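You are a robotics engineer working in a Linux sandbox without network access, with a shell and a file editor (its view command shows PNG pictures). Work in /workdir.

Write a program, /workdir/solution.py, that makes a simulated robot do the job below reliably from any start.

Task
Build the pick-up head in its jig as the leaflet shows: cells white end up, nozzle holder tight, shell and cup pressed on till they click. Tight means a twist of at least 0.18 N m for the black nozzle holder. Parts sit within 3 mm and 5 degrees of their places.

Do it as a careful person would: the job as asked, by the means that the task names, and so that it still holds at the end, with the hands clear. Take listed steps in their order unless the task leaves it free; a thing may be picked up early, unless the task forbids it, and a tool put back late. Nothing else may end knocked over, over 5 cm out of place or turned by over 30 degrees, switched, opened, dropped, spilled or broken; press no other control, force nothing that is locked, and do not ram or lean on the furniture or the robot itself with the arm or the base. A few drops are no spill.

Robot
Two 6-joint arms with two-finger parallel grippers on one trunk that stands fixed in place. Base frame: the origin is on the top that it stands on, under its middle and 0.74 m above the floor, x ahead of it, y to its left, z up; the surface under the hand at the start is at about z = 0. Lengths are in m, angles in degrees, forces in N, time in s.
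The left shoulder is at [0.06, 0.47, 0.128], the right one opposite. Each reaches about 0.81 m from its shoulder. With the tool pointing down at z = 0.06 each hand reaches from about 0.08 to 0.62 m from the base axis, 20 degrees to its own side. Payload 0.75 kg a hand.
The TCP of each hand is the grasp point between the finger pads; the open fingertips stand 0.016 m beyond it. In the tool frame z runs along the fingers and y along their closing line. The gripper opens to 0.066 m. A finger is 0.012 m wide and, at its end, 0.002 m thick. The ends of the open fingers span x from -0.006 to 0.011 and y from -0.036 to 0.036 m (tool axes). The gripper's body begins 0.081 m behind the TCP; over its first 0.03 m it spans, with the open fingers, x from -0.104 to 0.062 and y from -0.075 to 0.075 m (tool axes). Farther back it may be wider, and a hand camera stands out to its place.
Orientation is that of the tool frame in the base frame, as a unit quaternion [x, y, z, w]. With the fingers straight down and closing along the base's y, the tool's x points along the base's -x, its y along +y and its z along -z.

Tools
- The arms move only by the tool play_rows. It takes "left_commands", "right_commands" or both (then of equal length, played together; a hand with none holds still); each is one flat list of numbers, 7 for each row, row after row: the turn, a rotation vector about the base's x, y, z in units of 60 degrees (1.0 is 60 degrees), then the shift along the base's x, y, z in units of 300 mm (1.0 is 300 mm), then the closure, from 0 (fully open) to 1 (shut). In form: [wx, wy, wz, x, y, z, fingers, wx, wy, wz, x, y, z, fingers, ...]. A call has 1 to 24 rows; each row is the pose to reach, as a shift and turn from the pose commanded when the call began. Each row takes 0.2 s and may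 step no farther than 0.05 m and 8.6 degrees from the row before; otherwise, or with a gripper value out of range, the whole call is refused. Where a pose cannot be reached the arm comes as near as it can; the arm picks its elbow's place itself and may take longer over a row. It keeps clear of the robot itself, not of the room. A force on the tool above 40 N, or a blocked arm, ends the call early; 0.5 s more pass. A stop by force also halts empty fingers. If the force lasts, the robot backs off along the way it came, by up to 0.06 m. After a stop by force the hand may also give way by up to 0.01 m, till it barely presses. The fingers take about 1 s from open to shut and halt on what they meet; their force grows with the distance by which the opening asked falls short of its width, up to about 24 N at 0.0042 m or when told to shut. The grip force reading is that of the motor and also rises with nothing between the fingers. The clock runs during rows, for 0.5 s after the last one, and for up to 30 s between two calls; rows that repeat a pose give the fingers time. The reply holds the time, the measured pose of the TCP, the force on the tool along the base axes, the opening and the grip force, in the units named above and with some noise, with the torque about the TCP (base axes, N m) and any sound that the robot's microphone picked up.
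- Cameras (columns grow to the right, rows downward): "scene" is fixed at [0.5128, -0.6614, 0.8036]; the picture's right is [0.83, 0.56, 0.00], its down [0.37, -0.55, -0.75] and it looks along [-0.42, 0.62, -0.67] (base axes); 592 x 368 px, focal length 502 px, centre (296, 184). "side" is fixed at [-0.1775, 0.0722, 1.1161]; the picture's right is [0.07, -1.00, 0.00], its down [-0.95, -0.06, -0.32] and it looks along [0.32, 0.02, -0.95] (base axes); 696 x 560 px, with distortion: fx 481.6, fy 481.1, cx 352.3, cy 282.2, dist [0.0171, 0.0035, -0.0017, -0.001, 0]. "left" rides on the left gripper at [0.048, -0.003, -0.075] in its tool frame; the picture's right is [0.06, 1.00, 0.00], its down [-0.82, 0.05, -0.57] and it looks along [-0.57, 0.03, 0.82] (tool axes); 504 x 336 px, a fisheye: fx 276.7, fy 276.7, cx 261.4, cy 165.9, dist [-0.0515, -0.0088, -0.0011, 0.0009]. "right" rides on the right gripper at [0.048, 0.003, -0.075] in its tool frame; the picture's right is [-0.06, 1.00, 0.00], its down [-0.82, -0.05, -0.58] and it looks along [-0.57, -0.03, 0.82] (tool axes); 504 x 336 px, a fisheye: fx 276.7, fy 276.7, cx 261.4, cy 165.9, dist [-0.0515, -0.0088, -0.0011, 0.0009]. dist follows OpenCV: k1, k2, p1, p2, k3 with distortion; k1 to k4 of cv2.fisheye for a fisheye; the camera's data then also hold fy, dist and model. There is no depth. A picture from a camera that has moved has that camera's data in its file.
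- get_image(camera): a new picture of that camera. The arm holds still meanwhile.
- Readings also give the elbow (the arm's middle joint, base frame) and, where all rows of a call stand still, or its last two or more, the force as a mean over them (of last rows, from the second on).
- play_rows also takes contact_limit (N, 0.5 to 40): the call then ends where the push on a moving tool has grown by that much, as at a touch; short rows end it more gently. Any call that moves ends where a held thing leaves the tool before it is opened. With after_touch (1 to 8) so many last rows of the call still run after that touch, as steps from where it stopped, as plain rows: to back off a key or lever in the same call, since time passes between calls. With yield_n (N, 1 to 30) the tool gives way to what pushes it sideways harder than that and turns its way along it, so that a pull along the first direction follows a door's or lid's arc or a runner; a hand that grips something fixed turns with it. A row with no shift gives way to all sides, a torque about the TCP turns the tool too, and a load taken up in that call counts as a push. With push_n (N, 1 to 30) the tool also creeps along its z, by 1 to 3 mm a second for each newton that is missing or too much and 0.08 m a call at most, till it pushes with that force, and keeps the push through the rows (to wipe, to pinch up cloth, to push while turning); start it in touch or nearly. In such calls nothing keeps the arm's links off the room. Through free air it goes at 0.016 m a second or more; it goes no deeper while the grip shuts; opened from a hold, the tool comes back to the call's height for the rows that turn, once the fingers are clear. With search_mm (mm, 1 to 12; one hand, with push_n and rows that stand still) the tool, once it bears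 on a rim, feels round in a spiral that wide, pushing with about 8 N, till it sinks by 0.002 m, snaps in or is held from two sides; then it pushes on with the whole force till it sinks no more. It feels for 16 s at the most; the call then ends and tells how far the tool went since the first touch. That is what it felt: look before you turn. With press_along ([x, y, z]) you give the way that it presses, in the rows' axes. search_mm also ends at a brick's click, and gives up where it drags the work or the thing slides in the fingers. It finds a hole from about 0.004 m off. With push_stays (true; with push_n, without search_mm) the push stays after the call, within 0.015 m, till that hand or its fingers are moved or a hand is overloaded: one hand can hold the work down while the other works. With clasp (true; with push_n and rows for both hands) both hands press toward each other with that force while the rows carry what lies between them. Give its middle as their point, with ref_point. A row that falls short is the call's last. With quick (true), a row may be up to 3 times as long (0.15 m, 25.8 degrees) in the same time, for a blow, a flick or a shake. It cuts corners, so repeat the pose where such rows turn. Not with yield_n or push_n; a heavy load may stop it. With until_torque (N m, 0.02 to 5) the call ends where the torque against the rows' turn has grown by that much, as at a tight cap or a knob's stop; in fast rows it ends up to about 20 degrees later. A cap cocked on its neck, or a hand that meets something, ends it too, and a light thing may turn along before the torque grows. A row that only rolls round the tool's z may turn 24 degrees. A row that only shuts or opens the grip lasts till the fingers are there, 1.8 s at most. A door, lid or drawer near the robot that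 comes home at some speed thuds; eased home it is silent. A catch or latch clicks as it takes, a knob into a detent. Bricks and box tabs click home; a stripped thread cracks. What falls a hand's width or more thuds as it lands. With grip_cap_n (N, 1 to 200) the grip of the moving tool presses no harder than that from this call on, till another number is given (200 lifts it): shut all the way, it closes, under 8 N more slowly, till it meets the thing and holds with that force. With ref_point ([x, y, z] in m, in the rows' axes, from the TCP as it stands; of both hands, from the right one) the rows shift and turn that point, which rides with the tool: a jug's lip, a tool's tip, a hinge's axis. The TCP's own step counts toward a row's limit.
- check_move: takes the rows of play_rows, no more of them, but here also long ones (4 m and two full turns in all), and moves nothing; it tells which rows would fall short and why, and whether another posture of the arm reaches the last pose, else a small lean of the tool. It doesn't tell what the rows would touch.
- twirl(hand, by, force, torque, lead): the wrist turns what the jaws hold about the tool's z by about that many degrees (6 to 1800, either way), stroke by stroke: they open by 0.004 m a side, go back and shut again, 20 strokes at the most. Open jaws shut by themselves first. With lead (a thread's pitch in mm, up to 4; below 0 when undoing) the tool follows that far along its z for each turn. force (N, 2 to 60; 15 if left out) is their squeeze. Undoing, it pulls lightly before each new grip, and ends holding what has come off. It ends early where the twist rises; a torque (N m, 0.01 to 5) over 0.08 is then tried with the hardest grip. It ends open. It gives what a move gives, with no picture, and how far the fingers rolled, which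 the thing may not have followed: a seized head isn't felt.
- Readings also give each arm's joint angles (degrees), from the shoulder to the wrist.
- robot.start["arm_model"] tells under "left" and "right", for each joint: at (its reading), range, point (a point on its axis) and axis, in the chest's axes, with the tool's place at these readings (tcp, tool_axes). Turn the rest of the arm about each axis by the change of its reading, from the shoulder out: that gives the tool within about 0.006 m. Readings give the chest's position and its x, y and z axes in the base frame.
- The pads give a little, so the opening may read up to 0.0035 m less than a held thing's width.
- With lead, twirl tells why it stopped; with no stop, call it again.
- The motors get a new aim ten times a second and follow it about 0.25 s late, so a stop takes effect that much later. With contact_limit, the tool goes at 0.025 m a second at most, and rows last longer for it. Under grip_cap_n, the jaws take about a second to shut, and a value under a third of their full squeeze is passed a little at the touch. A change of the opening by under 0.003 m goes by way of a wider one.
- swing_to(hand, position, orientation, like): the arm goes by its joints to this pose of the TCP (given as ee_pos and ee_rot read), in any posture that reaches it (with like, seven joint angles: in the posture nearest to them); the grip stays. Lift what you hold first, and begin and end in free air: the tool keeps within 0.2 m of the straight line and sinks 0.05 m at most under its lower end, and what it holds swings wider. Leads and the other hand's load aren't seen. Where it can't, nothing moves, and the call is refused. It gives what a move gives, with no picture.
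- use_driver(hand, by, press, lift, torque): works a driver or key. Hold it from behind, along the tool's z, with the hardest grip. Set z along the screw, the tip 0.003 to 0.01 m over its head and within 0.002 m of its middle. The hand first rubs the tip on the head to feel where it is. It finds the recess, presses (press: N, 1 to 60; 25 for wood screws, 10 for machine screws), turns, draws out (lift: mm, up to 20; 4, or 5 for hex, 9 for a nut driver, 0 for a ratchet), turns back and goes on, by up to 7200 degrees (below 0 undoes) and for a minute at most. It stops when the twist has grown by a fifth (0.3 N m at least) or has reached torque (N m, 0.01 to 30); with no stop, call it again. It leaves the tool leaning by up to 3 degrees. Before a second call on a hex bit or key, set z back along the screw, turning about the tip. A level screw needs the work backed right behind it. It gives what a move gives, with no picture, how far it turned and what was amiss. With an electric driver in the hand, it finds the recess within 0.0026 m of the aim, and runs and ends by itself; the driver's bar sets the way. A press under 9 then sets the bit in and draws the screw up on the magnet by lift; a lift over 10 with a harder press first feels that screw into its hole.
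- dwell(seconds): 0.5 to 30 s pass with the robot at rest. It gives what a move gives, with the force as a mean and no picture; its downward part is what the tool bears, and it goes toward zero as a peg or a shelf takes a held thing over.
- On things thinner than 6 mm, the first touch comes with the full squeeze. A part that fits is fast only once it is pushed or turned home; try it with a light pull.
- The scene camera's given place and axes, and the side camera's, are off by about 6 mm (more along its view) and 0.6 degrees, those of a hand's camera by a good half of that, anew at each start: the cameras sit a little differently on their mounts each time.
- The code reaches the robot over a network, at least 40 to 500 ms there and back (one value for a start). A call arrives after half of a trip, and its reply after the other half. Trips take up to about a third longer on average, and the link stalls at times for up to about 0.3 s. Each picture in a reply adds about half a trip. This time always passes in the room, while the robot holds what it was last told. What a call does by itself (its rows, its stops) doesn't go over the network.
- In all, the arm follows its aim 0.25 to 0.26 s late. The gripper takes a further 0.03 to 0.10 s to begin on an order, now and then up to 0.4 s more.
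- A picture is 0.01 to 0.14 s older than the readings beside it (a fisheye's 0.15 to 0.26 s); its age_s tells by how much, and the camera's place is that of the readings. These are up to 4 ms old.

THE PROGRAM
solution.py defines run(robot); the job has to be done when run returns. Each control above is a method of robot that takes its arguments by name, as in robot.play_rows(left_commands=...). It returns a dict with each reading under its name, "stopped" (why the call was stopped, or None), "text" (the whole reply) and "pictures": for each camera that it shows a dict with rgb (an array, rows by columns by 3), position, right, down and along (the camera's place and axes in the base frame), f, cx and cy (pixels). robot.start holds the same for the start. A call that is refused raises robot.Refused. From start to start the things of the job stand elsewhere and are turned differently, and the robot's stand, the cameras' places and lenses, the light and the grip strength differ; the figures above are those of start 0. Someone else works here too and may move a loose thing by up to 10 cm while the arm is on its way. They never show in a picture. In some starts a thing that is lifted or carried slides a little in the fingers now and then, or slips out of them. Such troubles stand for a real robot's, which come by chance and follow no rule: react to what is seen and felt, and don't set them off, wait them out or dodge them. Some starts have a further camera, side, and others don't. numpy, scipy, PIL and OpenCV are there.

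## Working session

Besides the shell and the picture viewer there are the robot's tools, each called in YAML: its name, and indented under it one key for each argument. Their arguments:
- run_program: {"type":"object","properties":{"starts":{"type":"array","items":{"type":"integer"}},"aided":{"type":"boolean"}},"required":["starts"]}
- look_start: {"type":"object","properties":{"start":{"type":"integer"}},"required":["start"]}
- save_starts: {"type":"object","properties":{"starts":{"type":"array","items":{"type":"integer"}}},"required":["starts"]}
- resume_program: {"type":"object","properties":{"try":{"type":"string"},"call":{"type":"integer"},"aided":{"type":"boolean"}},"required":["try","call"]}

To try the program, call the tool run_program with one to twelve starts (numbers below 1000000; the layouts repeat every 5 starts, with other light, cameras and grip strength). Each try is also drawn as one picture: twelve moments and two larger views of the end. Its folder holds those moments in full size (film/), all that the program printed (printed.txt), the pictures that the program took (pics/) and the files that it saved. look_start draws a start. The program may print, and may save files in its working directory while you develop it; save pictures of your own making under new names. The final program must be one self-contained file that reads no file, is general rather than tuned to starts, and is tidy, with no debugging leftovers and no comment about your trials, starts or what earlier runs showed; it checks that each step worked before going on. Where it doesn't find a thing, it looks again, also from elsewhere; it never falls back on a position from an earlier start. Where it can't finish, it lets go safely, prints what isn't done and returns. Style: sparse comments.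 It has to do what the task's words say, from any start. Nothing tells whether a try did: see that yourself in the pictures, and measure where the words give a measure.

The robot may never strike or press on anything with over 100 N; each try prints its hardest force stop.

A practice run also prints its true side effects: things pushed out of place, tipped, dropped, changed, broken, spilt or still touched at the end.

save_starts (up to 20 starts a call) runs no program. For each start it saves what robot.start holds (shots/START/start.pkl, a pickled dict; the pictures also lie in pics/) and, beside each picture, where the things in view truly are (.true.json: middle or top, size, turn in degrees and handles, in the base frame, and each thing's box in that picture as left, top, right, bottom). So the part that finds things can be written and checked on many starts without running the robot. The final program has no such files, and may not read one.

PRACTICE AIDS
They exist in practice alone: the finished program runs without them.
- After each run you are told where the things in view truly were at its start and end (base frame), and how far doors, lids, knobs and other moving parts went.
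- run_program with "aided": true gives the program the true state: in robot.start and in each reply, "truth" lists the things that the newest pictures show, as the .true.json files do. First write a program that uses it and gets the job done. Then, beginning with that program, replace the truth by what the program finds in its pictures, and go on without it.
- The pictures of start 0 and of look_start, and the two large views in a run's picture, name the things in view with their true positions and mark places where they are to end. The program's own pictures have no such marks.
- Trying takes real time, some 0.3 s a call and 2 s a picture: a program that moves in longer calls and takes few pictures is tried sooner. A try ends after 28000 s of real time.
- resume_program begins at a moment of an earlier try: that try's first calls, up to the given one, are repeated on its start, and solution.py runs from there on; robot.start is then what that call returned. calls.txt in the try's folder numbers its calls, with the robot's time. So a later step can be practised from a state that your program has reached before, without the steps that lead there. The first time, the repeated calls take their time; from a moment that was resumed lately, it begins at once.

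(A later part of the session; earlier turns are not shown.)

```bash
cd /workdir && cat src/d_arm.py
```

```text
DOWN = np.diag([-1.0, 1.0, -1.0])
JOINTS = [0, 1, 3, 4, 5, 6]
STIFFNESS = np.array([300, 300, 300, 40, 40, 40])
FULL_OPENING = 0.066
TIP = 0.0165
# The left finger's outline in tool axes, from its pad: outer edge, end, inner edge, then the linkage behind.
FINGER = np.array([[18.7, 21.6, -30], [9.7, 0.2, 16.8], [-0.4, -0.1, 16.1], [-21, 5.7, -40],
                   [-27, 7, -55], [-30, 60, -60], [24, 40, -52], [27, 25, -38]]) * MM


class Trouble(Exception):
    pass


class Arm:
    """Moves one arm by its joints, and keeps the model of where its hand truly is."""

    def __init__(self, robot, name):
        self.robot, self.name = robot, name
        model, chest = robot.start["arm_model"][name], np.array(robot.start["chest position"])
        self.points = np.array(model["point"])[JOINTS] + chest
        self.shoulder = self.points[1]
        self.side = np.sign(self.shoulder[1])
        # The right arm counts some joints the other way round.
        self.sense = np.array([self.side, 1, 1, self.side, 1, self.side])
        self.home = np.radians(model["at"])[JOINTS] * self.sense
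        self.limits = np.radians(model["range"])[JOINTS]
        self.axes = unit(np.array(model["axis"])[JOINTS]) * self.sense[:, None]
        self.tool = frame(model["tcp"] + chest, Rotation.from_matrix(np.array(model["tool_axes"]).T).as_matrix())
        self.offsets, self.shift, self.slack = np.zeros(6), np.zeros(3), np.zeros(6)
        self.closure, self.load, self.heard, self.bias, self.caution = 0.0, None, [], np.zeros(6), 0.0
        self.cast = np.zeros(3)
        self.read(robot.start)
        self.aim = self.forward(self.q)[0]
        camera = inv(self.aim) @ View(robot.start["pictures"][name]).pose
        self.mount = frame([0.048, -0.003 * self.side, -0.075], camera[:3, :3])
        # Rows count from the commanded pose, which this makes known.
        self.read(robot.swing_to(hand=name, position=robot.start[name + "_ee_pos"], orientation=robot.start[name + "_ee_rot"],
                                 like=robot.start[name + "_joint angles"]))

    def read(self, reply):
        self.reply = reply
        pose = frame(reply[self.name + "_ee_pos"], Rotation.from_quat(reply[self.name + "_ee_rot"]).as_matrix())
        self.q = self.inverse(pose, np.radians(reply[self.name + "_joint angles"])[JOINTS] * self.sense)[0]
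        self.opening = reply[self.name + "_opening"]
        self.force = np.array(reply[self.name + "_wrist_force"])

    def chain(self, q):
        """The tool's pose, and a point and a direction for the axis of each joint."""
        T, points, axes = np.eye(4), [], []
        for angle, point, axis in zip(q - self.home, self.points, self.axes):
            points.append(apply(T, point)), axes.append(T[:3, :3] @ axis)
            R = rot(axis * angle)
            T = T @ frame(point - R @ point, R)
        return T @ self.tool, np.array(points), np.array(axes)

    def forward(self, q):
        T, points, axes = self.chain(q)
        return T, np.vstack([np.cross(axes, T[:3, 3] - points).T, axes.T])

    def inverse(self, pose, q):
        for _ in range(30):
            T, J = self.forward(q)
            miss = gap(pose, T)
            if abs(miss).max() < 1e-6:
                break
            step = np.linalg.solve(J.T @ J + 1e-6 * np.eye(6), J.T @ miss)
            q = q + step * min(1, 0.5 / abs(step).max())
        return q, abs(miss).max() < 1e-4

    def true_pose(self, q):
        return nudged(self.forward(q + self.offsets)[0], self.slack + np.r_[self.shift, 0, 0, 0])

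    @property
    def pose(self):
        return self.true_pose(self.q)

    @property
    def clicked(self):
        return self.heard[-1:] in (["snap"], ["click"])

    def joints_for(self, pose, near=None):
        """The joint readings at which the hand truly has this pose; None if it is out of reach."""
        if near is None:
            away = pose[:3, 3] - self.shoulder
            swing = -np.arctan2(away[1], away[0])
            near = np.array([swing, 0.2, 1.8, 0, 1.2, wrap(swing + heading(pose) + np.pi)])
        q, found = self.inverse(nudged(pose, -self.slack - np.r_[self.shift, 0, 0, 0]), near + self.offsets)
        q = q - self.offsets
        inside = (q > self.limits[:, 0] + 3 * DEG).all() and (q < self.limits[:, 1] - 3 * DEG).all()
        return q if found and inside and q[2] > 22 * DEG else None

    def line(self, start, end, step):
        """Joint readings along a straight line between two sets of them."""
        a, b = self.forward(start)[0], self.forward(end)[0]
        count = int(max(np.linalg.norm(b[:3, 3] - a[:3, 3]) / step, abs(end - start)[[0, 3, 4, 5]].max() / (6 * DEG),
                        abs((end - start) @ [1, 0, 0, 0, 0, -1]) / (7 * DEG))) + 1
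        path = []
        for t in np.arange(1, count + 1) / count:
            q = start + t * (end - start)
            path.append(self.inverse(frame(a[:3, 3] + t * (b - a)[:3, 3], self.forward(q)[0][:3, :3]), q)[0])
        return path

    def call(self, tool, **arguments):
        reply = getattr(self.robot, tool)(**arguments)
        self.heard += re.findall("snap|click|pop|crack", " ".join(s for s in reply["text"].splitlines() if s.startswith("heard")))
        return reply

    def play(self, aims, **options):
        """Sends poses, as the readings would give them, for the motors to aim at."""
        rows = [np.r_[d[3:] / (60 * DEG), d[:3] / 0.3, self.closure] for d in (gap(T, self.aim) for T in aims)]
        self.read(self.call("play_rows", **{self.name + "_commands": np.ravel(rows).tolist()}, **options))
        short = re.search(r"\(row (\d+):[^)]*short by ([\d.]+) m", self.reply["text"])
        if short and not self.reply["stopped"]:
            before, after = ([self.aim] + aims)[int(short[1]) - 1:][:2]
            step = gap(after, before)
            self.aim = nudged(before, step * max(0, 1 - float(short[2]) / (np.linalg.norm(step[:3]) + 1e-9)))
            self.caution += 0.003
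            raise Trouble(f"the {self.name} arm fell short")
        self.aim = self.forward(self.q + self.lead(self.q))[0] if self.reply["stopped"] else aims[-1]
        return not self.reply["stopped"]

    def move(self, aims):
        if not self.play(aims + aims[-1:]):
            raise Trouble(f"the {self.name} arm was stopped ({self.reply['stopped']})")

    def dwell(self):
        self.read(self.call("dwell", seconds=1))

    def lead(self, q, way=0):
        """How far the aims must lie from these joint readings to make up for weight, and for friction in a move."""
        reach = np.linalg.norm((self.forward(q)[0][:3, 3] - self.shoulder)[:2])
        sag = np.array([0, 0.1 + 1.7 * reach, 0.52, 0, 0, 0])
        friction = np.array([0.13, 1.7 * reach, 0.4 + 0.4 * reach, 0.07, 0.22, 0.1])
        return (way * friction - sag) * DEG - self.bias

    def follow(self, path, trust=0.0):
        """Goes through these joint readings. In free air, the share `trust` of the miss at the end is learnt."""
        aim, last, way, aims = self.inverse(self.aim, self.q)[0], self.q, np.zeros(6), [self.aim]
        for q in path:
            moving = abs(q - last) > 0.1 * DEG
            way, last = np.where(moving, np.sign(q - last), way), np.where(moving, q, last)
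            aim = np.where(way != 0, q + self.lead(q, way), aim)
            before = aims[-1]
            d = gap(self.forward(aim)[0], before)
            parts = int(max(np.linalg.norm(d[:3]) / 0.048, np.linalg.norm(d[3:]) / (8.4 * DEG))) + 1
            aims += [nudged(before, d * k / parts) for k in range(1, parts + 1)]
        for k in range(1, len(aims), 20):
            self.move(aims[k:k + 20])
        self.bias = self.bias + trust * (self.q - path[-1]).clip(-DEG, DEG)

    def reach(self, pose, near):
        q = self.joints_for(pose, near)
        if q is None:
            raise Trouble(f"the {self.name} arm cannot reach {pose[:3, 3].round(3)}")
        return q

    def glide(self, pose, step=0.03):
        self.follow(self.line(self.q, self.reach(pose, self.q), step))

    def shove(self, d):
        """Nudges the aim. Small steps one way are followed far better than a move there and back."""
        count = int(np.clip(np.linalg.norm(d[:3]) / 0.005 + 1, 2, 20))
        self.move([nudged(self.aim, d * k / count) for k in range(1, count + 1)])

    def sink(self, pose, tolerance=MM):
        """Comes down on a pose through free air, in steps that each take up a part of the miss."""
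        for _ in range(14):
            miss = gap(pose, self.pose)
            if self.force[2] > 8:
                break
            say('  sink', -miss / U6, self.force)
            if miss[2] > -0.8 * tolerance and np.hypot(*miss[:2]) < tolerance:
                return True
            step = 0.6 * miss
            step[2] = min(0.65 * miss[2] + 0.8 * max(np.hypot(*miss[:2]) - tolerance, 0), -0.3 * MM)
            self.shove(step)
        return False

    def lean_on(self, point, force):
        """Makes the soft joints press straight down on a point with about this much more force."""
        T, J = self.forward(self.q + self.offsets)
        q = self.inverse(self.aim, self.q)[0] - force * (lever(point - T[:3, 3]) @ J)[2] / STIFFNESS
        self.play([self.forward(q)[0]] * 2)

    def feel(self, width, force):
        """Lets the robot feel round for the hole under what the hand holds, and push it in."""
        self.play([self.aim] * 2, push_n=force, search_mm=width / MM, press_along=[0, 0, -1])
        say('  feel', tail(self.reply))
        self.aim = self.forward(self.q + self.lead(self.q))[0]

    def relax(self):
        """Sets the aim so that the arm hardly presses, and does not creep upward."""
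        self.play([raised(self.forward(self.q + self.lead(self.q))[0], -MM)] * 2)

    def roll(self, angle, step=8 * DEG, **options):
        """Turns the hand about its own axis. False if that is stopped."""
        pieces = int(abs(angle) / (20 * step)) + 1
        count = int(abs(angle) / pieces / step) + 1
        turns = [standing(0, 0, angle / pieces * k / count) for k in range(1, count + 1)]
        return all(self.play([self.aim @ turn for turn in turns], **options) for _ in range(pieces))

    def twist(self, count=3):
        """The mean torque against a roll that does up a screw."""
        readings = []
        for _ in range(count):
            self.play([self.aim])
            readings.append(-np.dot(self.reply[self.name + "_wrist_torque"], self.forward(self.q)[0][:3, 2]))
        return np.mean(readings)

    def grip(self, opening, force=200):
        self.closure = float(np.clip(1 - opening / FULL_OPENING, 0, 1))
        self.play([self.aim] * 3, grip_cap_n=force)

    def picture(self):
        view = View(self.call("get_image", camera=self.name)["pictures"][self.name])
        view.arm, view.q, view.opening = self, self.q, self.opening
        return view

    def fingers(self, opening):
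        return [(FINGER + [0, opening / 2, 0]) * [1, s, 1] for s in (-1, 1)]

    def mask_fingers(self, view):
        mask = np.zeros_like(view.clear)
        for corners in self.fingers(view.opening):
            X = np.linspace(corners, np.roll(corners, -1, 0), 6).transpose(1, 0, 2).reshape(-1, 3)
            cv2.fillPoly(mask, [view.pixels(apply(inv(self.mount), X)).round().astype(np.int32)], 1)
        mask[300:] = mask[170:, :100] = mask[170:, 420:] = 1
        view.clear[cv2.dilate(mask, np.ones((7, 7))) > 0] = 0

    def find_cast(self, views):
        """Finds the camera's colour cast from the strip of table between the arms."""
        spots = np.stack(np.meshgrid(np.arange(-0.02, 0.16, 0.005), np.arange(0.05, 0.33, 0.005) * self.side, [0.0]), -1)
        tones = []
        for view in views:
            self.mask_fingers(view)
            uv = view.project(spots)
            tones.append(view.sample(view.tones, uv)[view.sees(uv)])
        self.cast = np.median(np.vstack(tones), 0) - PLAIN_TABLE

    def calibrate(self, views):
        """Finds how the camera sits on the hand from where the fingers' edges show."""
        nominal, d = self.mount, np.zeros(6)
        prior = np.diag(np.r_[4 * MM, 4 * MM, 6 * MM, np.full(3, 0.4 * DEG)] ** -2.0) * 4
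        spans = [(0, np.linspace(0.3, 0.95, 14)), (1, np.linspace(0.2, 0.8, 6)), (2, np.linspace(0.04, 0.7, 16))]
        for width in (22, 14, 8, 5, 3, 2, 2):
            A, b = prior.copy(), -prior @ d
            for view in views:
                view.pose = nudged(nominal, d)
                X, t = (np.vstack(part) for part in zip(*[
                    (c[i] + (c[i + 1] - c[i]) * along[:, None], np.tile((c[i + 1] - c[i]) * s, (len(along), 1)))
                    for s, c in zip((-1, 1), self.fingers(view.opening)) for i, along in spans]))
                uv, n = view.normals(X, unit(t))
                s = np.arange(-width - 1, width + 1.01, 0.25)
                shade = view.sample(view.smooth, uv[:, None] + s[:, None] * n[:, None]).mean(-1)
                rise = (shade[:, 4:] - shade[:, :-4]) * (shade[:, :-4] < 110)
                weight = (rise - 0.7 * rise.max(1, keepdims=True)).clip(0) * (abs(s[2:-2] - s[2:-2][rise.argmax(1), None]) < 1.3)
                miss = weight @ s[2:-2] / (weight.sum(1) + 1e-9)
                weight = (rise.max(1) > 8) / (1 + (miss / (width / 4)) ** 2) * 2 / width
                J = -view.slopes(X, n, view.pose[:3, 3])
                A, b = A + J.T @ (J * weight[:, None]), b + J.T @ (weight * miss)
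            d = d + np.linalg.solve(A, b)
        self.mount = nudged(nominal, d)
```

```bash
cd /workdir && cat src/e_map.py src/f_room.py
```

```text
def spread(shift, lift, tilt, turn):
    """Standard deviations of a nudge, from mm and degrees."""
    return np.array([shift * MM, shift * MM, lift * MM, tilt * DEG, tilt * DEG, turn * DEG])


SLACK = spread(0.8, 0.8, 0.25, 0.25)
JITTER = spread(0.15, 0.15, 0.07, 0.07)
ARM_ERRORS = np.r_[np.full(6, 3 * DEG), np.full(3, 2.5 * MM), SLACK]
ROUND = ("rest", "cell", "pump", "filter", "seal ring", "nozzle holder", "cup")
Fit = namedtuple("Fit", "share edges info pull")


class Body:
    """A thing of the job; place is its pose on the bench or, while it is held, in the hand."""

    def __init__(self, kind, place=None):
        self.kind, self.solids, self.place = kind, SHAPES[kind], place
        self.holder = self.slot = None
        self.taken, self.seated, self.clicked, self.relays = False, False, False, 0
        self.height = max(s.z1 for s in self.solids)
        self.radius = max(np.hypot(*(s.half + abs(s.at))) + max(s.r, s.radius(s.z1)) for s in self.solids)
        self.pose = place

    @property
    def middle(self):
        return apply(self.pose, UP * self.height / 2)

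    def distance(self, X):
        X = apply(inv(self.pose), X)
        return np.min([s.distance(X) for s in self.solids], 0)

    def leeway(self, along, across):
        """The doubt that comes of sliding, by so many mm, along the bench or the pads and across them."""
        if self.holder is None:
            return np.diag(spread(along, across, across, along) ** 2)
        root = lever(self.place[:3, 3]) * [along * MM, across * MM, along * MM, across * 2 * DEG, along * 1.5 * DEG, across * 2 * DEG]
        return root @ root.T


class Map:
    """A Kalman filter over the poses of the bodies and the errors of the arms."""

    def __init__(self, arms, bodies):
        self.arms, self.bodies = arms, bodies
        for i, arm in enumerate(arms):
            arm.slot, arm.last_look = np.arange(15) + 15 * i, arm.q
        for i, body in enumerate(bodies):
            body.slot = np.arange(6) + 15 * len(arms) + 6 * i
        self.P = np.diag(np.r_[np.tile(ARM_ERRORS, len(arms)), np.zeros(6 * len(bodies))] ** 2)
        self.random = np.random.default_rng(0)

    @property
    def known(self):
        return [b for b in self.bodies if b.place is not None]

    def refresh(self, view=None):
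        for body in self.known:
            hand = body.holder
            body.pose = body.place if hand is None else hand.true_pose(view.q if view and view.arm is hand else hand.q) @ body.place
        if view:
            view.pose = view.arm.true_pose(view.q) @ view.arm.mount

    def hand_rows(self, arm, q, point):
        """How a point that rides on the hand is nudged by the state."""
        T, J = arm.forward(q + arm.offsets)
        G = np.zeros((6, len(self.P)))
        G[:, arm.slot] = lever(point - T[:3, 3]) @ np.c_[J, np.eye(6)[:, :3], np.eye(6)]
        return G

    def body_rows(self, body, point):
        G = np.zeros((6, len(self.P)))
        G[:, body.slot] = lever(point - body.pose[:3, 3])
        return G

    def put(self, body, place, sigma, rows=None, holder=None):
        """Sets a body down anew; rows tell how its pose hangs on the rest of the state."""
        body.place, body.holder = place, holder
        rows = np.zeros((6, len(self.P))) if rows is None else rows
        cross = rows @ self.P
        own = cross @ rows.T + np.diag(sigma ** 2)
        self.P[body.slot], self.P[:, body.slot] = cross, cross.T
        self.P[np.ix_(body.slot, body.slot)] = own
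        self.refresh()

    def put_on(self, body, parent, offset, sigma):
        pose = parent.pose @ offset
        self.put(body, pose, sigma, self.body_rows(parent, pose[:3, 3]))

    def loosen(self, body, along, across):
        self.P[np.ix_(body.slot, body.slot)] += body.leeway(along, across)

    def forget(self, body):
        body.place = body.holder = None

    def nudge(self, d, view):
        for arm in self.arms:
            e = d[arm.slot]
            arm.offsets, arm.shift, arm.slack = arm.offsets + e[:6], arm.shift + e[6:9], arm.slack + e[9:]
        for body in self.known:
            body.place = nudged(body.place, d[body.slot])
        self.refresh(view)

    def enter(self, view):
        """Lets the arm's slack wander as far as it has moved, and places the view."""
        arm = view.arm
        kept = np.exp(-np.linalg.norm((view.q - arm.last_look) * [1, 1, 1, 1, 1, 0.5]) / (70 * DEG))
        slot, arm.last_look, arm.slack = arm.slot[9:], view.q, arm.slack * kept
        self.P[slot] *= kept
        self.P[:, slot] *= kept
        self.P[slot, slot] += (1 - kept ** 2) * SLACK ** 2 + JITTER ** 2
        arm.mask_fingers(view)
        view.balance(arm.cast)
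        self.refresh(view)

    def seen_rows(self, view, body):
        """How the state nudges a body as this camera sees it."""
        origin = body.pose[:3, 3]
        G = self.body_rows(body, origin)
        if body.holder is view.arm:
            return np.kron(np.eye(2), view.arm.true_pose(view.q)[:3, :3]) @ G
        return G - self.hand_rows(view.arm, view.q, origin)

    def best_guess(self, view, body, doubt, others=()):
        """The nudge, among those that the doubt allows, that lays the body's edges best on the picture."""
        edges = Edges(view, body, self.known + list(others), 4.0)
        if len(edges) < 6:
            return np.zeros(6), None
        values, vectors = np.linalg.eigh(doubt)
        root = vectors * np.sqrt(values.clip(0))
        X, t = edges.placed(body.pose)
        blur = np.sqrt(((view.slopes(X, view.normals(X, t)[1], body.pose[:3, 3]) @ root) ** 2).sum(1).mean())
        best, reach, count = np.zeros(6), 1.6, int(np.clip(25 * blur ** 2, 40, 2000))
        while True:
            trials = best + reach * np.vstack([np.zeros(6), self.random.normal(size=(count, 6))])
            scores = edges.agreement(body.pose, trials @ root.T, float(np.clip(blur * reach / 4, 1.6, 3)))
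            k = (scores - 0.004 * (trials ** 2).sum(1)).argmax()
            best, reach, count = trials[k], reach / 3, 150
            if blur * reach < 0.6:
                return root @ best, scores[k]

    def fit(self, view, body, doubt):
        """Fits a body to a view, within the doubt about its pose. Gives None if too little of it shows."""
        d, score = self.best_guess(view, body, doubt)
        if score is None:
            return None
        if score < 0.25:
            return Fit(0.0, 0, None, None)
        expected = body.pose
        for width in (3.0, 2.0, 2.0):
            body.pose = nudged(expected, d)
            edges = Edges(view, body, self.known)
            body.pose = expected
            if len(edges) < 10:
                return None
            target, n, merit = edges.measure(nudged(expected, d), width)
            # Blur and shade move all the edges of a solid in or out by a part of a pixel.
            swell = (edges.source[:, None] == np.arange(len(body.solids))) * edges.outward[:, None]
            grown = np.zeros(len(body.solids))
            for _ in range(3):
                pose = nudged(expected, d)
                X = edges.placed(pose)[0]
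                miss = ((target - view.project(X)) * n).sum(1)
                J = view.slopes(X, n, pose[:3, 3])
                weight = merit / (1 + ((miss - swell @ grown) / (0.3 * width)) ** 2) * min(3.0, 120 / len(edges))
                K = np.c_[J, swell]
                A, b = K.T @ (K * weight[:, None]), K.T @ (weight * (miss + J @ d))
                own = np.linalg.inv(A[6:, 6:] + np.eye(len(grown)) / 0.4 ** 2)
                info, pull = A[:6, :6] - A[:6, 6:] @ own @ A[6:, :6], b[:6] - A[:6, 6:] @ own @ b[6:]
                gain = np.linalg.inv(np.eye(6) + info @ doubt)
                d = doubt @ gain @ pull
                grown = own @ (b[6:] - A[6:, :6] @ d)
        share = ((merit > 0) & (abs(miss - swell @ grown) < 1)).mean()
        return Fit(share if d @ gain @ pull < 45 else min(share, 0.4), len(edges), gain @ info, gain @ pull)

    def track(self, view, body):
        """Corrects the map by one body in a view. Gives the share of its edges that match."""
        G = self.seen_rows(view, body)
        fit = self.fit(view, body, G @ self.P @ G.T)
        if fit is None:
            return None
        if fit.share < 0.8:
            wider = self.P.copy()
            wider[np.ix_(body.slot, body.slot)] += body.leeway(3.0, 0.3)
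            moved = self.fit(view, body, G @ wider @ G.T)
            if moved and moved.edges > 20 and moved.share > max(fit.share + 0.15, 0.6):
                fit, self.P = moved, wider
        if fit.share >= 0.45:
            cross = self.P @ G.T
            self.P = self.P - cross @ fit.info @ cross.T
            self.P = (self.P + self.P.T) / 2
            self.nudge(cross @ fit.pull, view)
        return fit.share

    def observe(self, view):
        """Updates the map from all that a view shows; view.match tells how well each body was seen."""
        self.enter(view)
        view.match = {}
        eye = view.pose[:3, 3]
        near = [b for b in self.known if np.linalg.norm(b.middle - eye) < 0.42 and b.holder in (None, view.arm) and b.kind != "rest"]
        for body in sorted(near, key=lambda b: (b.holder is None, -b.radius / np.linalg.norm(b.middle - eye))):
            if body.holder is None:
                self.loosen(body, 0.05, 0.005)
            view.match[body] = self.track(view, body)
        return view

    def choose(self, view, body, parent, guesses):
        """Tries places of a body on a parent, each with its doubt, and keeps the one that the view shows."""
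        merits = []
        for place, sigma in guesses:
            self.put_on(body, parent, place, sigma)
            self.refresh(view)
            G = self.seen_rows(view, body)
            fit = self.fit(view, body, G @ self.P @ G.T)
            merits.append(fit.share * fit.edges / (fit.edges + 10) if fit else 0)
        say('  merits', np.array(merits))
        self.put_on(body, parent, *guesses[np.argmax(merits)])
        self.refresh(view)
        if (self.track(view, body) or 0) < 0.5:
            self.forget(body)
        return body.place is not None

    def discover(self, view, group, stances, yaws, allowed):
        """Seeks a group of bodies, given with their offsets, all over a view. Gives a score and a pose."""
        self.refresh(view)
        found = []
        for stance in stances:
            stand_ins = [Body(b.kind, stance @ offset) for b, offset in group]
            for pose in candidates(view, stand_ins, yaws, allowed):
                scores = []
                for stand_in in stand_ins:
                    stand_in.pose = pose @ stand_in.place
                for stand_in in stand_ins:
                    if stand_in.kind != "rest":
                        scores.append(self.best_guess(view, stand_in, np.diag(spread(3, 3, 1, 3) ** 2), stand_ins)[1])
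                if scores[0] is not None:
                    found.append((np.mean([0.3 if s is None else s for s in scores]), pose @ stance))
        return max(found, key=lambda f: f[0], default=(0, None))


def surface(bodies, margin=0.009):
    """Points on the bodies and on the table round them, as seen from above and sorted by material."""
    reach = max(np.linalg.norm(b.middle[:2]) + max(b.radius, b.height / 2) for b in bodies) + margin
    steps = np.arange(-reach, reach, 0.0015)
    grid = np.stack(np.meshgrid(steps, steps, [0.0]), -1).reshape(-1, 3)
    eye = 5 * UP
    rays = unit(grid - eye)
    depth, material = -eye[2] / rays[:, 2], np.zeros(len(grid), int)
    for body in bodies:
        for solid in body.solids:
            d = solid.cast(apply(inv(body.pose), eye), rays @ body.pose[:3, :3])[0]
            material[d < depth], depth = solid.material, np.minimum(d, depth)
    X = eye + rays * depth[:, None]
    outside = cv2.distanceTransform((material == 0).reshape(len(steps), -1).astype(np.uint8), cv2.DIST_L2, 3).ravel() * 0.0015
    wanted = (material > 0) | (abs(outside - 0.8 * margin) < 0.2 * margin)
    groups = [np.flatnonzero(wanted & (material == m)) for m in sorted(set(material), key=lambda m: m == 0)]
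    return [(X[g[np.linspace(0, len(g) - 1, 23).astype(int)]], material[g[0]]) for g in groups if len(g) > 4]


def candidates(view, bodies, yaws, allowed, count=4):
    """The places on the table where bodies that are posed about the origin look most like what the view shows."""
    groups = surface(bodies)
    pitch = 0.005 if len(bodies) > 1 else 0.003
    spots = np.stack(np.meshgrid(np.arange(-0.25, 0.37, pitch), np.arange(-0.43, 0.43, pitch), [0.0]), -1)[:, :, 0]
    points = np.vstack([np.c_[X, np.full(len(X), m)] for X, m in groups if m])
    key = points[np.linalg.norm(points[:, :2], axis=1).argmin()]
    uv, eye = view.project(spots + UP * key[2]), view.pose[:3, 3]
    alike = np.max([likeness(view.sample(view.tones, uv), m) for _, m in groups if m], 0)
    spots = spots[(alike > 0.15) & view.sees(uv) & allowed(spots) & (np.linalg.norm(spots - eye, axis=-1) < 1.5 * eye[2])]
    poses = np.c_[np.repeat(spots, len(yaws), 0), np.tile(yaws, len(spots))]
    score = np.zeros(len(poses))
    for part, size in ((slice(0, 23, 6), 3000), (slice(None), 300)):
        score[:] = 0
        for X, material in groups if len(poses) else []:
            c, s = np.cos(poses[:, 3:]), np.sin(poses[:, 3:])
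            x, y, z = X[part].T
            uv = view.project(poses[:, None, :3] + np.stack([c * x - s * y, s * x + c * y, z + 0 * c], -1))
            seen = view.sees(uv)
            score += np.log(((likeness(view.sample(view.tones, uv), material) * seen).sum(1) + 0.02 * len(x))
                            / (seen.sum(1) + 0.2 * len(x))) / len(groups)
        order = np.argsort(-score)[:size]
        poses, score = poses[order], score[order]
    picked = []
    for pose in poses[score > np.log(0.2)]:
        if len(picked) < count and all(np.linalg.norm(pose[:2] - p[:2]) > 0.012 or abs(wrap(pose[3] - p[3])) > 0.6 for p in picked):
            picked.append(pose)
    return [standing(x, y, yaw) for x, y, _, yaw in picked]


# Balls (x, y, z, radius) for the hand behind its fingers, the robot's leaning mast and the arms' feet.
HAND = np.array([[-85, 0, -105, 26], [-50, 0, -100, 24], [48, 0, -85, 15], [0, 0, -110, 36],
                 [0, 58, -97, 20], [0, -58, -97, 20], [0, 0, -160, 28], [0, 0, -210, 30]]) * MM
TRUNK = np.array([[0, 0, 0.012, 0.046], [0, 0, 0.05, 0.034]]
                 + [[0.02 - 0.32 * z, 0, z, 0.018] for z in np.arange(0.06, 0.5, 0.015)]
                 + [[x, y, z, r] for y in (-0.47, 0.47) for x, z, r in
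                    ((0.06, 0.03, 0.065), (0.06, 0.12, 0.05), (0.06, 0.19, 0.03), (-0.07, 0.02, 0.05))])
# Going by its readings, the robot keeps these balls (four on each finger, then the hand's)
# off its mast and off these drums (x, y, half length, radius, top).
GUARDED = np.array([[4, 0, 12, 11], [3, 3, -8, 17], [0, 5, -30, 24], [1, 7, -54, 33],
                    [-3, 53, -91, 30], [-94, 8, -114, 23], [-55, 1, -118, 22], [54, 5, -84, 11]]) * MM
MAST = np.array([[17, 0, 54], [-142, 0, 500]]) * MM
DRUMS = np.array([[50, 470, 0, 105, 85], [78, 470, 0, 99, 81], [-53, 470, 46, 60, 94], [0, 0, 0, 48, 54]]) * MM
SHOULDER_X = 0.06
LEAFLET_WIDTH = 0.42


def hand_balls(pose, opening):
    z = np.array([16, 8, 0, -8, -16, -30, -45, -65])
    back, front = np.interp(z, [-40, 16], [-21, -2]), np.interp(z, [-40, 16], [21, 10])
    thick = np.interp(z, [-45, 16], [30, 2])
    fingers = [np.c_[x * MM, s * (y * MM + opening / 2), z * MM, 0 * z]
               for x in (back, (back + front) / 2, front) for y in (0 * z, thick) for s in (-1, 1)]
    balls = np.vstack(fingers + [HAND])
    return apply(pose, balls[:, :3]), balls[:, 3]


def leave(arm, q, opening):
    """How far the arm is from where the robot refuses to go."""
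    tool, joints, _ = arm.chain(q)
    balls = GUARDED + np.outer(np.arange(len(GUARDED)) < 4, [0, opening / 2, 0, 0])
    forearm = np.linspace(joints[2], apply(tool, -0.214 * UP), 12)
    X = np.vstack([apply(tool, balls[:, :3]), apply(tool, balls[:, :3] * [1, -1, 1]), forearm]) * [1, arm.side, 1]
    x, y, z = X.T[..., None]
    side = np.hypot((abs(x - DRUMS[:, 0]) - DRUMS[:, 2]).clip(0), y - DRUMS[:, 1]) - DRUMS[:, 3]
    drums = np.hypot(side.clip(0), (z - DRUMS[:, 4]).clip(0)) + np.maximum(side, z - DRUMS[:, 4]).clip(None, 0)
    mast = np.linalg.norm(np.cross(X - MAST[0], unit(MAST[1] - MAST[0])), axis=1) - 0.017
    return (np.c_[drums, mast].min(1) - np.r_[balls[:, 3], balls[:, 3], np.full(len(forearm), 0.033)]).min()


class Room:
    """What the hands must keep clear of: the robot's trunk and the leaflets, which lean before or behind it."""

    def __init__(self):
        self.rows = np.arange(-0.34, 0.345, 0.005)
        self.side, self.foot = 0, np.full(len(self.rows), 0.28)

    def sheets(self, views, bodies, side):
        """Straight sheets on one side of the robot, each with how much of what looks like paper it covers."""
        columns = np.arange(0.09, 0.4, 0.005)
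        spots = np.stack(np.meshgrid(SHOULDER_X + side * columns, self.rows, [0.0]), -1)[:, :, 0]
        seen = [(view.sees(view.project(spots)) & ~hidden(view.pose[:3, 3], spots, bodies))
                / np.linalg.norm(spots - view.pose[:3, 3], axis=-1) ** 4 for view in views]
        votes = sum(s * contrast(view.sample(view.tones, view.project(spots)), WHITE, TABLE) for s, view in zip(seen, views))
        behind = np.cumsum((votes / (sum(seen) + 20))[:, ::-1], 1)[:, ::-1]
        for middle in self.rows[::2]:
            rows = np.flatnonzero(abs(self.rows - middle) < LEAFLET_WIDTH / 2)
            for slant in np.arange(-0.25, 0.26, 0.05):
                feet = columns[:, None] + slant * (self.rows[rows] - middle)
                scores = behind[rows, np.searchsorted(columns, feet).clip(0, len(columns) - 1)].sum(1)
                yield scores.max(), side, columns[scores.argmax()], middle, slant

    def find_leaflet(self, views, bodies):
        score, self.side, foot, middle, slant = max(max(self.sheets(views, bodies, side)) for side in (1, -1))
        say('leaflet', score, self.side, foot, middle, slant)
        beyond = (abs(self.rows - middle) - LEAFLET_WIDTH / 2 - 0.02).clip(0)
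        self.foot = np.minimum(foot - 0.015 + slant * (self.rows - middle) + 3 * beyond, 0.28)

    def behind(self, X):
        """How far points lie behind the leaflet's face."""
        out = X[..., 0] - SHOULDER_X
        return ((self.side * out if self.side else abs(out)) - np.interp(X[..., 1], self.rows, self.foot) - 0.52 * X[..., 2]) * 0.89

    def crowding(self, arm, q, opening, bodies=()):
        """Zero for a hand with room all round, about one where it comes close to touching something."""
        pose = arm.true_pose(q)
        X, r = hand_balls(pose, opening)
        trunk = (np.linalg.norm(X[:, None] - TRUNK[:, :3], axis=-1) - TRUNK[:, 3] - r[:, None]).min()
        leaflet = -(self.behind(X) + r).max()
        wanted = 0.007 + r * 0.4
        lacks = [(0.03 - trunk) / 0.015, (0.015 - leaflet) / 0.015, (0.4 * r - X[:, 2] + r).max() / 0.004,
                 (0.015 + arm.caution - leave(arm, q, opening)) / 0.008]
        lacks += [((wanted - b.distance(X) + r) / wanted).max() for b in bodies if np.linalg.norm(b.middle - pose[:3, 3]) < 0.17 + b.radius]
        return (np.clip(lacks, 0, None) ** 2).sum()


def hidden(eye, spots, bodies):
    """Which spots lie behind one of the bodies."""
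    to = (spots - eye).reshape(-1, 3)
    depth = np.min([s.cast(apply(inv(b.pose), eye), unit(to) @ b.pose[:3, :3])[0] for b in bodies for s in b.solids]
                   + [np.full(len(to), np.inf)], 0)
    return (depth < np.linalg.norm(to, axis=1)).reshape(spots.shape[:-1])


def elbow_out(q):
    """How far the upper arm sticks out beyond the arm's own foot, where a wall may be."""
    return (0.025 - 0.3 * np.sin(q[1])) * np.sin(q[0]) + 0.045 * abs(np.cos(q[0])) - 0.112


def swung(pose, point, turn):
    return frame(point, rot(turn)) @ frame(-point) @ pose


def raised(pose, height):
    return frame(UP * height) @ pose


def pointing_down(point, yaw):
    return frame(point, rot(UP * yaw) @ DOWN)


def eased(arm, pose, near=None):
    """Joint readings for a pose, with the hand leaning as far as it takes to reach it or to keep the elbow in."""
    axis = unit(np.cross(UP, pose[:3, 3] - arm.shoulder)) * (-1 if arm.joints_for(pose, near) is None else 1)
    for lean in np.arange(0, 50, 2) * DEG:
        q = arm.joints_for(swung(pose, pose[:3, 3], axis * lean), near)
        if q is not None and elbow_out(q) < 0:
            return q
```

```bash
cd /workdir && cat src/g_job.py src/z_dev.py x_all.py
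```

```text
STATIONS = [(0.22, 0.24, 180), (0.1, 0.27, -90), (0.12, 0.22, -90), (0.13, 0.15, -90), (0.14, 0.06, -90)]
ALL_ROUND = np.arange(0, 360, 5) * DEG


class Bench:
    """Knows where the things are, and gets the hands from place to place among them."""

    def __init__(self, robot):
        self.room = Room()
        self.arms = [Arm(robot, "left"), Arm(robot, "right")]
        self.jig, self.plate, self.rack, self.rest = map(Body, ("jig", "end plate", "rack", "rest"))
        self.parts = [Body(kind) for kind in ("cell", "cell", "pump", "shell", "filter", "seal ring", "nozzle holder", "cup")]
        cell, other_cell, pump, self.shell, self.filter, self.ring, self.holder, self.cup = self.parts
        self.map = Map(self.arms, [self.jig, self.plate, self.rack, self.rest] + self.parts)
        racked = [(b, frame([0.045 * i - 0.0675, 0, 0.004])) for i, b in enumerate((self.filter, pump, cell, other_cell))]
        self.groups = [[(self.jig, np.eye(4)), (self.plate, frame(UP * 0.008))], [(self.rack, np.eye(4))] + racked,
                       [(self.ring, frame(UP * 0.012)), (self.rest, np.eye(4))]]
        self.groups += [[(b, np.eye(4))] for b in (self.shell, self.holder, self.cup)]

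    def look(self, arm):
        return self.map.observe(arm.picture())

    def sees(self, arm, body):
        return (self.look(arm).match.get(body) or 0) >= 0.45

    def others(self, part):
        return [b for b in self.map.known if b is not part and b.holder is None]

    def headroom(self, arm, pose):
        """How far a pose has to be raised to pass over everything that stands on the bench."""
        X, r = hand_balls(pose, arm.opening)
        if arm.load:
            ends = apply(pose @ arm.load.place, [0 * UP, arm.load.height * UP])
            X, r = np.vstack([X, ends]), np.r_[r, 0.005, 0.005]
        tops = [b.middle[2] + b.height / 2 + 0.02 - 1.5 * (np.linalg.norm((X - b.middle)[:, :2], axis=1) - r - 0.05).clip(0)
                for b in self.others(None)]
        return max(0, (np.max(tops + [0.085 + 0 * r], 0) + r - X[:, 2]).max())

    def overhead(self, arm, q):
        pose = arm.true_pose(q)
        lifts = np.linspace(self.headroom(arm, pose), 0, 6)
        return next((p for p in (eased(arm, raised(pose, h), q) for h in lifts) if p is not None), q)

    def route(self, arm, end):
        """Joint readings for the way across the bench, round the mast where it is in the way."""
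        near, far = (eased(arm, pointing_down([0.17, y * arm.side, 0.14], -arm.side * 70 * DEG)) for y in (0.15, -0.06))
        routes = []
        for stops in ([], [near], [far], [near, far], [far, near]):
            keys = [arm.q] + [np.r_[q[:5], arm.q[5]] for q in stops[:1]] + [np.r_[q[:5], end[5]] for q in stops] + [end]
            path = [self.overhead(arm, q) for q in [arm.q] + [q for a, b in zip(keys, keys[1:]) for q in arm.line(a, b, 0.03)]]
            crowding = [self.room.crowding(arm, q, arm.opening) for q in path]
            worst = max(max(crowding) - max(crowding[0], crowding[-1]), 0.3)
            routes.append((worst + 0.01 * len(path), worst, path))
            if worst == 0.3:
                break
        _, worst, path = min(routes, key=lambda r: r[0])
        say('  route', len(routes), [round(r[1], 2) for r in routes], len(path))
        if worst > 4:
            raise Trouble(f"the {arm.name} arm finds no way")
        return path

    def travel(self, arm, goal, stay_up=False):
        """Up, across and down to a pose."""
        self.map.refresh()
        end = eased(arm, goal)
        if end is None:
            raise Trouble(f"the {arm.name} arm cannot reach {goal[:3, 3].round(3)}")
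        across = self.route(arm, end)
        down = [] if stay_up else arm.line(across[-1], end, 0.012)
        arm.follow(arm.line(arm.q, across[0], 0.015) + across[1:] + down, 0.25)
        self.map.refresh()

    def station(self, arm, x, y, facing, z=0.24):
        self.travel(arm, pointing_down([x, y * arm.side, z], facing * arm.side * DEG))

    def park(self, arm):
        self.station(arm, 0.28, 0.38, -30, 0.28)

    def parked(self, arm):
        return np.linalg.norm(arm.pose[:3, 3] - [0.28, 0.38 * arm.side, 0.28]) < 0.06

    def engage(self, arm):
        """Gets the other arm out of this one's way."""
        for other in self.arms:
            if other is not arm and not self.parked(other):
                self.park(other)

    def enter(self, view, group, stances=(np.eye(4),), yaws=None):
        """Puts a group into the map if the view shows it."""
        body, offset = group[0]
        if yaws is None:
            yaws = ALL_ROUND[:1 if body.kind in ROUND else 18 if body is self.shell else None]
        twins = [b.middle[:2] for b in self.others(body) if b.kind == body.kind]

        def allowed(spots):
            return np.all([self.room.behind(spots) < 0.01] + [np.linalg.norm(spots[..., :2] - t, axis=-1) > 0.025 for t in twins], 0)

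        score, pose = self.map.discover(view, group, stances, yaws, allowed)
        if score < 0.45:
            return False
        rows = self.map.hand_rows(view.arm, view.q, pose[:3, 3]) * np.array([1, 1, 0, 0, 0, 1])[:, None]
        self.map.put(body, pose @ offset, spread(6, 0.1, 0.1, 4), rows)
        for part, place in group[1:]:
            self.map.put_on(part, body, inv(offset) @ place, spread(0.4, 0.1, 0.03 if part is self.plate else 0.4, 0.7))
        for part, _ in group:
            view.match[part] = part is self.rest or self.map.track(view, part)
        if (view.match[body] or 0) < 0.45:
            for part, _ in group:
                self.map.forget(part)
        return body.place is not None

    def enter_missing(self, view):
        for group in self.groups:
            if group[0][0].place is None:
                self.enter(view, group)

    def survey(self):
        for arm in self.arms:
            away = arm.pose[:3, 3] - arm.shoulder
            x, y, _ = arm.shoulder + away * min(1, 0.4 / np.hypot(*away[:2]))
            arm.glide(frame([min(x, 0.32), y, max(arm.pose[2, 3], 0.28)], arm.pose[:3, :3]))
            self.park(arm)
        seen = []
        for arm in self.arms:
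            views = []
            for station in STATIONS:
                self.station(arm, *station)
                views.append(arm.picture())
            self.park(arm)
            arm.find_cast(views)
            arm.calibrate(views)
            for view in views:
                self.enter_missing(self.map.observe(view))
            seen += views
        for view in seen:
            self.map.refresh(view)
        self.room.find_leaflet(seen, self.map.known)
        for body in self.map.known:
            if self.room.behind(body.pose[:3, 3]) > 0.01:
                self.map.forget(body)
        for view in seen:
            self.enter_missing(view)

    def spot(self, view, part):
        """Seeks a part all over a view, where it was laid out and on the bare table."""
        for group in self.groups:
            left = [(b, offset) for b, offset in group if b is part or not b.taken]
            if part in dict(left) and len(left) > 1 and self.enter(view, left) and (view.match[part] or 0) >= 0.45:
                return True
        self.map.forget(part)
        return part is not self.plate and self.enter(view, [(part, np.eye(4))])

    def seek(self, part):
        for arm in self.arms:
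            self.engage(arm)
            for station in STATIONS:
                self.station(arm, *station)
                if self.spot(self.look(arm), part):
                    return
        raise Trouble(f"the {part.kind} is nowhere to be seen")


import pickle, time
np.set_printoptions(suppress=True, precision=2, linewidth=200)
U6 = np.array([MM] * 3 + [DEG] * 3)
LOG = []
def overlay(view, bodies, s=2):
    im = cv2.resize(view.rgb[:, :, ::-1], None, fx=s, fy=s, interpolation=cv2.INTER_CUBIC)
    for b in bodies:
        if np.linalg.norm(b.middle - view.pose[:3, 3]) > 0.45: continue
        E = Edges(view, b, bodies)
        if not len(E): continue
        q, n, wt = E.measure(b.pose, 2); uv = view.project(E.placed(b.pose)[0]); r = abs(((uv - q) * n).sum(1))
        for p, a, c in zip(uv, wt, r): cv2.circle(im, tuple(np.round((p + .5) * s - .5).astype(int)), 1, (0, 0, 255) if a == 0 else (0, 255, 0) if c < .7 else (0, 255, 255), -1)
    return im
class Tap:
    def __init__(s, r): s.r = r; s.start = r.start; s.Refused = r.Refused
    def __getattr__(s, name):
        def call(**k):
            out = getattr(s.r, name)(**k); LOG.append((name, k, out)); return out
        return call

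OUT = []
def say(*a):
    OUT.append(' '.join(str(x) for x in a)); open('say.txt', 'w').write('\n'.join(OUT) + '\n')
_look = Job.look
def look(self, arm, *a, **k):
    before = arm.pose
    v = _look(self, arm, *a, **k); n = sum(l[0] == 'get_image' for l in LOG)
    cv2.imwrite(f'o{n:03d}.jpg', overlay(v, self.map.known))
    say(f' look{n} c{len(LOG)}', gap(arm.pose, before) / U6, ' '.join(f'{b.kind[:4]}:{m:.2f}' for b, m in v.match.items() if m is not None), '' if not arm.load else f'held {arm.load.place[:3, 3] / MM} {arm.load.place[:2, 2] / DEG}')
    return v
Job.look = look
def tail(r):
    return str(r['stopped']) + ' | ' + ' / '.join(l for l in r['text'].split('\n') if not l.startswith(('left_', 'right_', 'chest', 't:', 'left joints', 'right joints')))
import io, base64
STATE = None
class _P(pickle.Pickler):
    def persistent_id(s, o):
        if isinstance(o, Tap): return 'robot'
        if isinstance(o, View): return 'none'
        if isinstance(o, type) and o.__name__ in ('Job', 'Arm', 'Map', 'Body', 'Room', 'Seat'): return o.__name__
        if isinstance(o, list):
            for k, v in SHAPES.items():
                if o is v: return 'S' + k
def checkpoint(job, name):
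    for a in job.arms: a.reply = {k: v for k, v in a.reply.items() if k != 'pictures'}
    _P(open(f'state_{name}.pkl', 'wb')).dump(job); say('== checkpoint', name, 'call', len(LOG), 't', LOG[-1][2].get('t') if LOG else 0)
def restore(tap):
    class U(pickle.Unpickler):
        def persistent_load(s, i): return tap if i == 'robot' else None if i == 'none' else globals()[i] if i in ('Job', 'Arm', 'Map', 'Body', 'Room', 'Seat') else SHAPES[i[1:]]
    job = U(io.BytesIO(base64.b64decode(STATE))).load()
    for b in job.map.bodies:
        for k, v in vars(Body(b.kind)).items(): vars(b).setdefault(k, v)
    for a in job.arms: vars(a).setdefault('caution', 0.0); vars(a).setdefault('cast', np.array([0.2, -0.01, 0]))
    if not hasattr(job.room, 'side'): job.room.side, job.room.foot = 1, job.room.foot - 0.06
    return job
def truth(name):
    return [(t['centre'], t['tilt']) for t in LOG[-1][2].get('truth', []) if name in t['name']]
def resync(job, robot):
    for a in job.arms:
        a.read(robot.start); T = a.forward(a.q)[0]
        a.read(a.call('swing_to', hand=a.name, position=T[:3, 3].tolist(), orientation=Rotation.from_matrix(T[:3, :3]).as_quat().tolist())); a.aim = T
def run(robot):
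    tap = Tap(robot)
    try:
        if STATE: job = restore(tap)
        else:
            job = Job(tap); job.survey()
        job.build()
        print('done')
    except Trouble as e:
        print('TROUBLE', e); say('TROUBLE', e)
        for arm in job.arms: arm.picture()
    finally: pickle.dump((robot.start, LOG), open('log.pkl', 'wb'))
```

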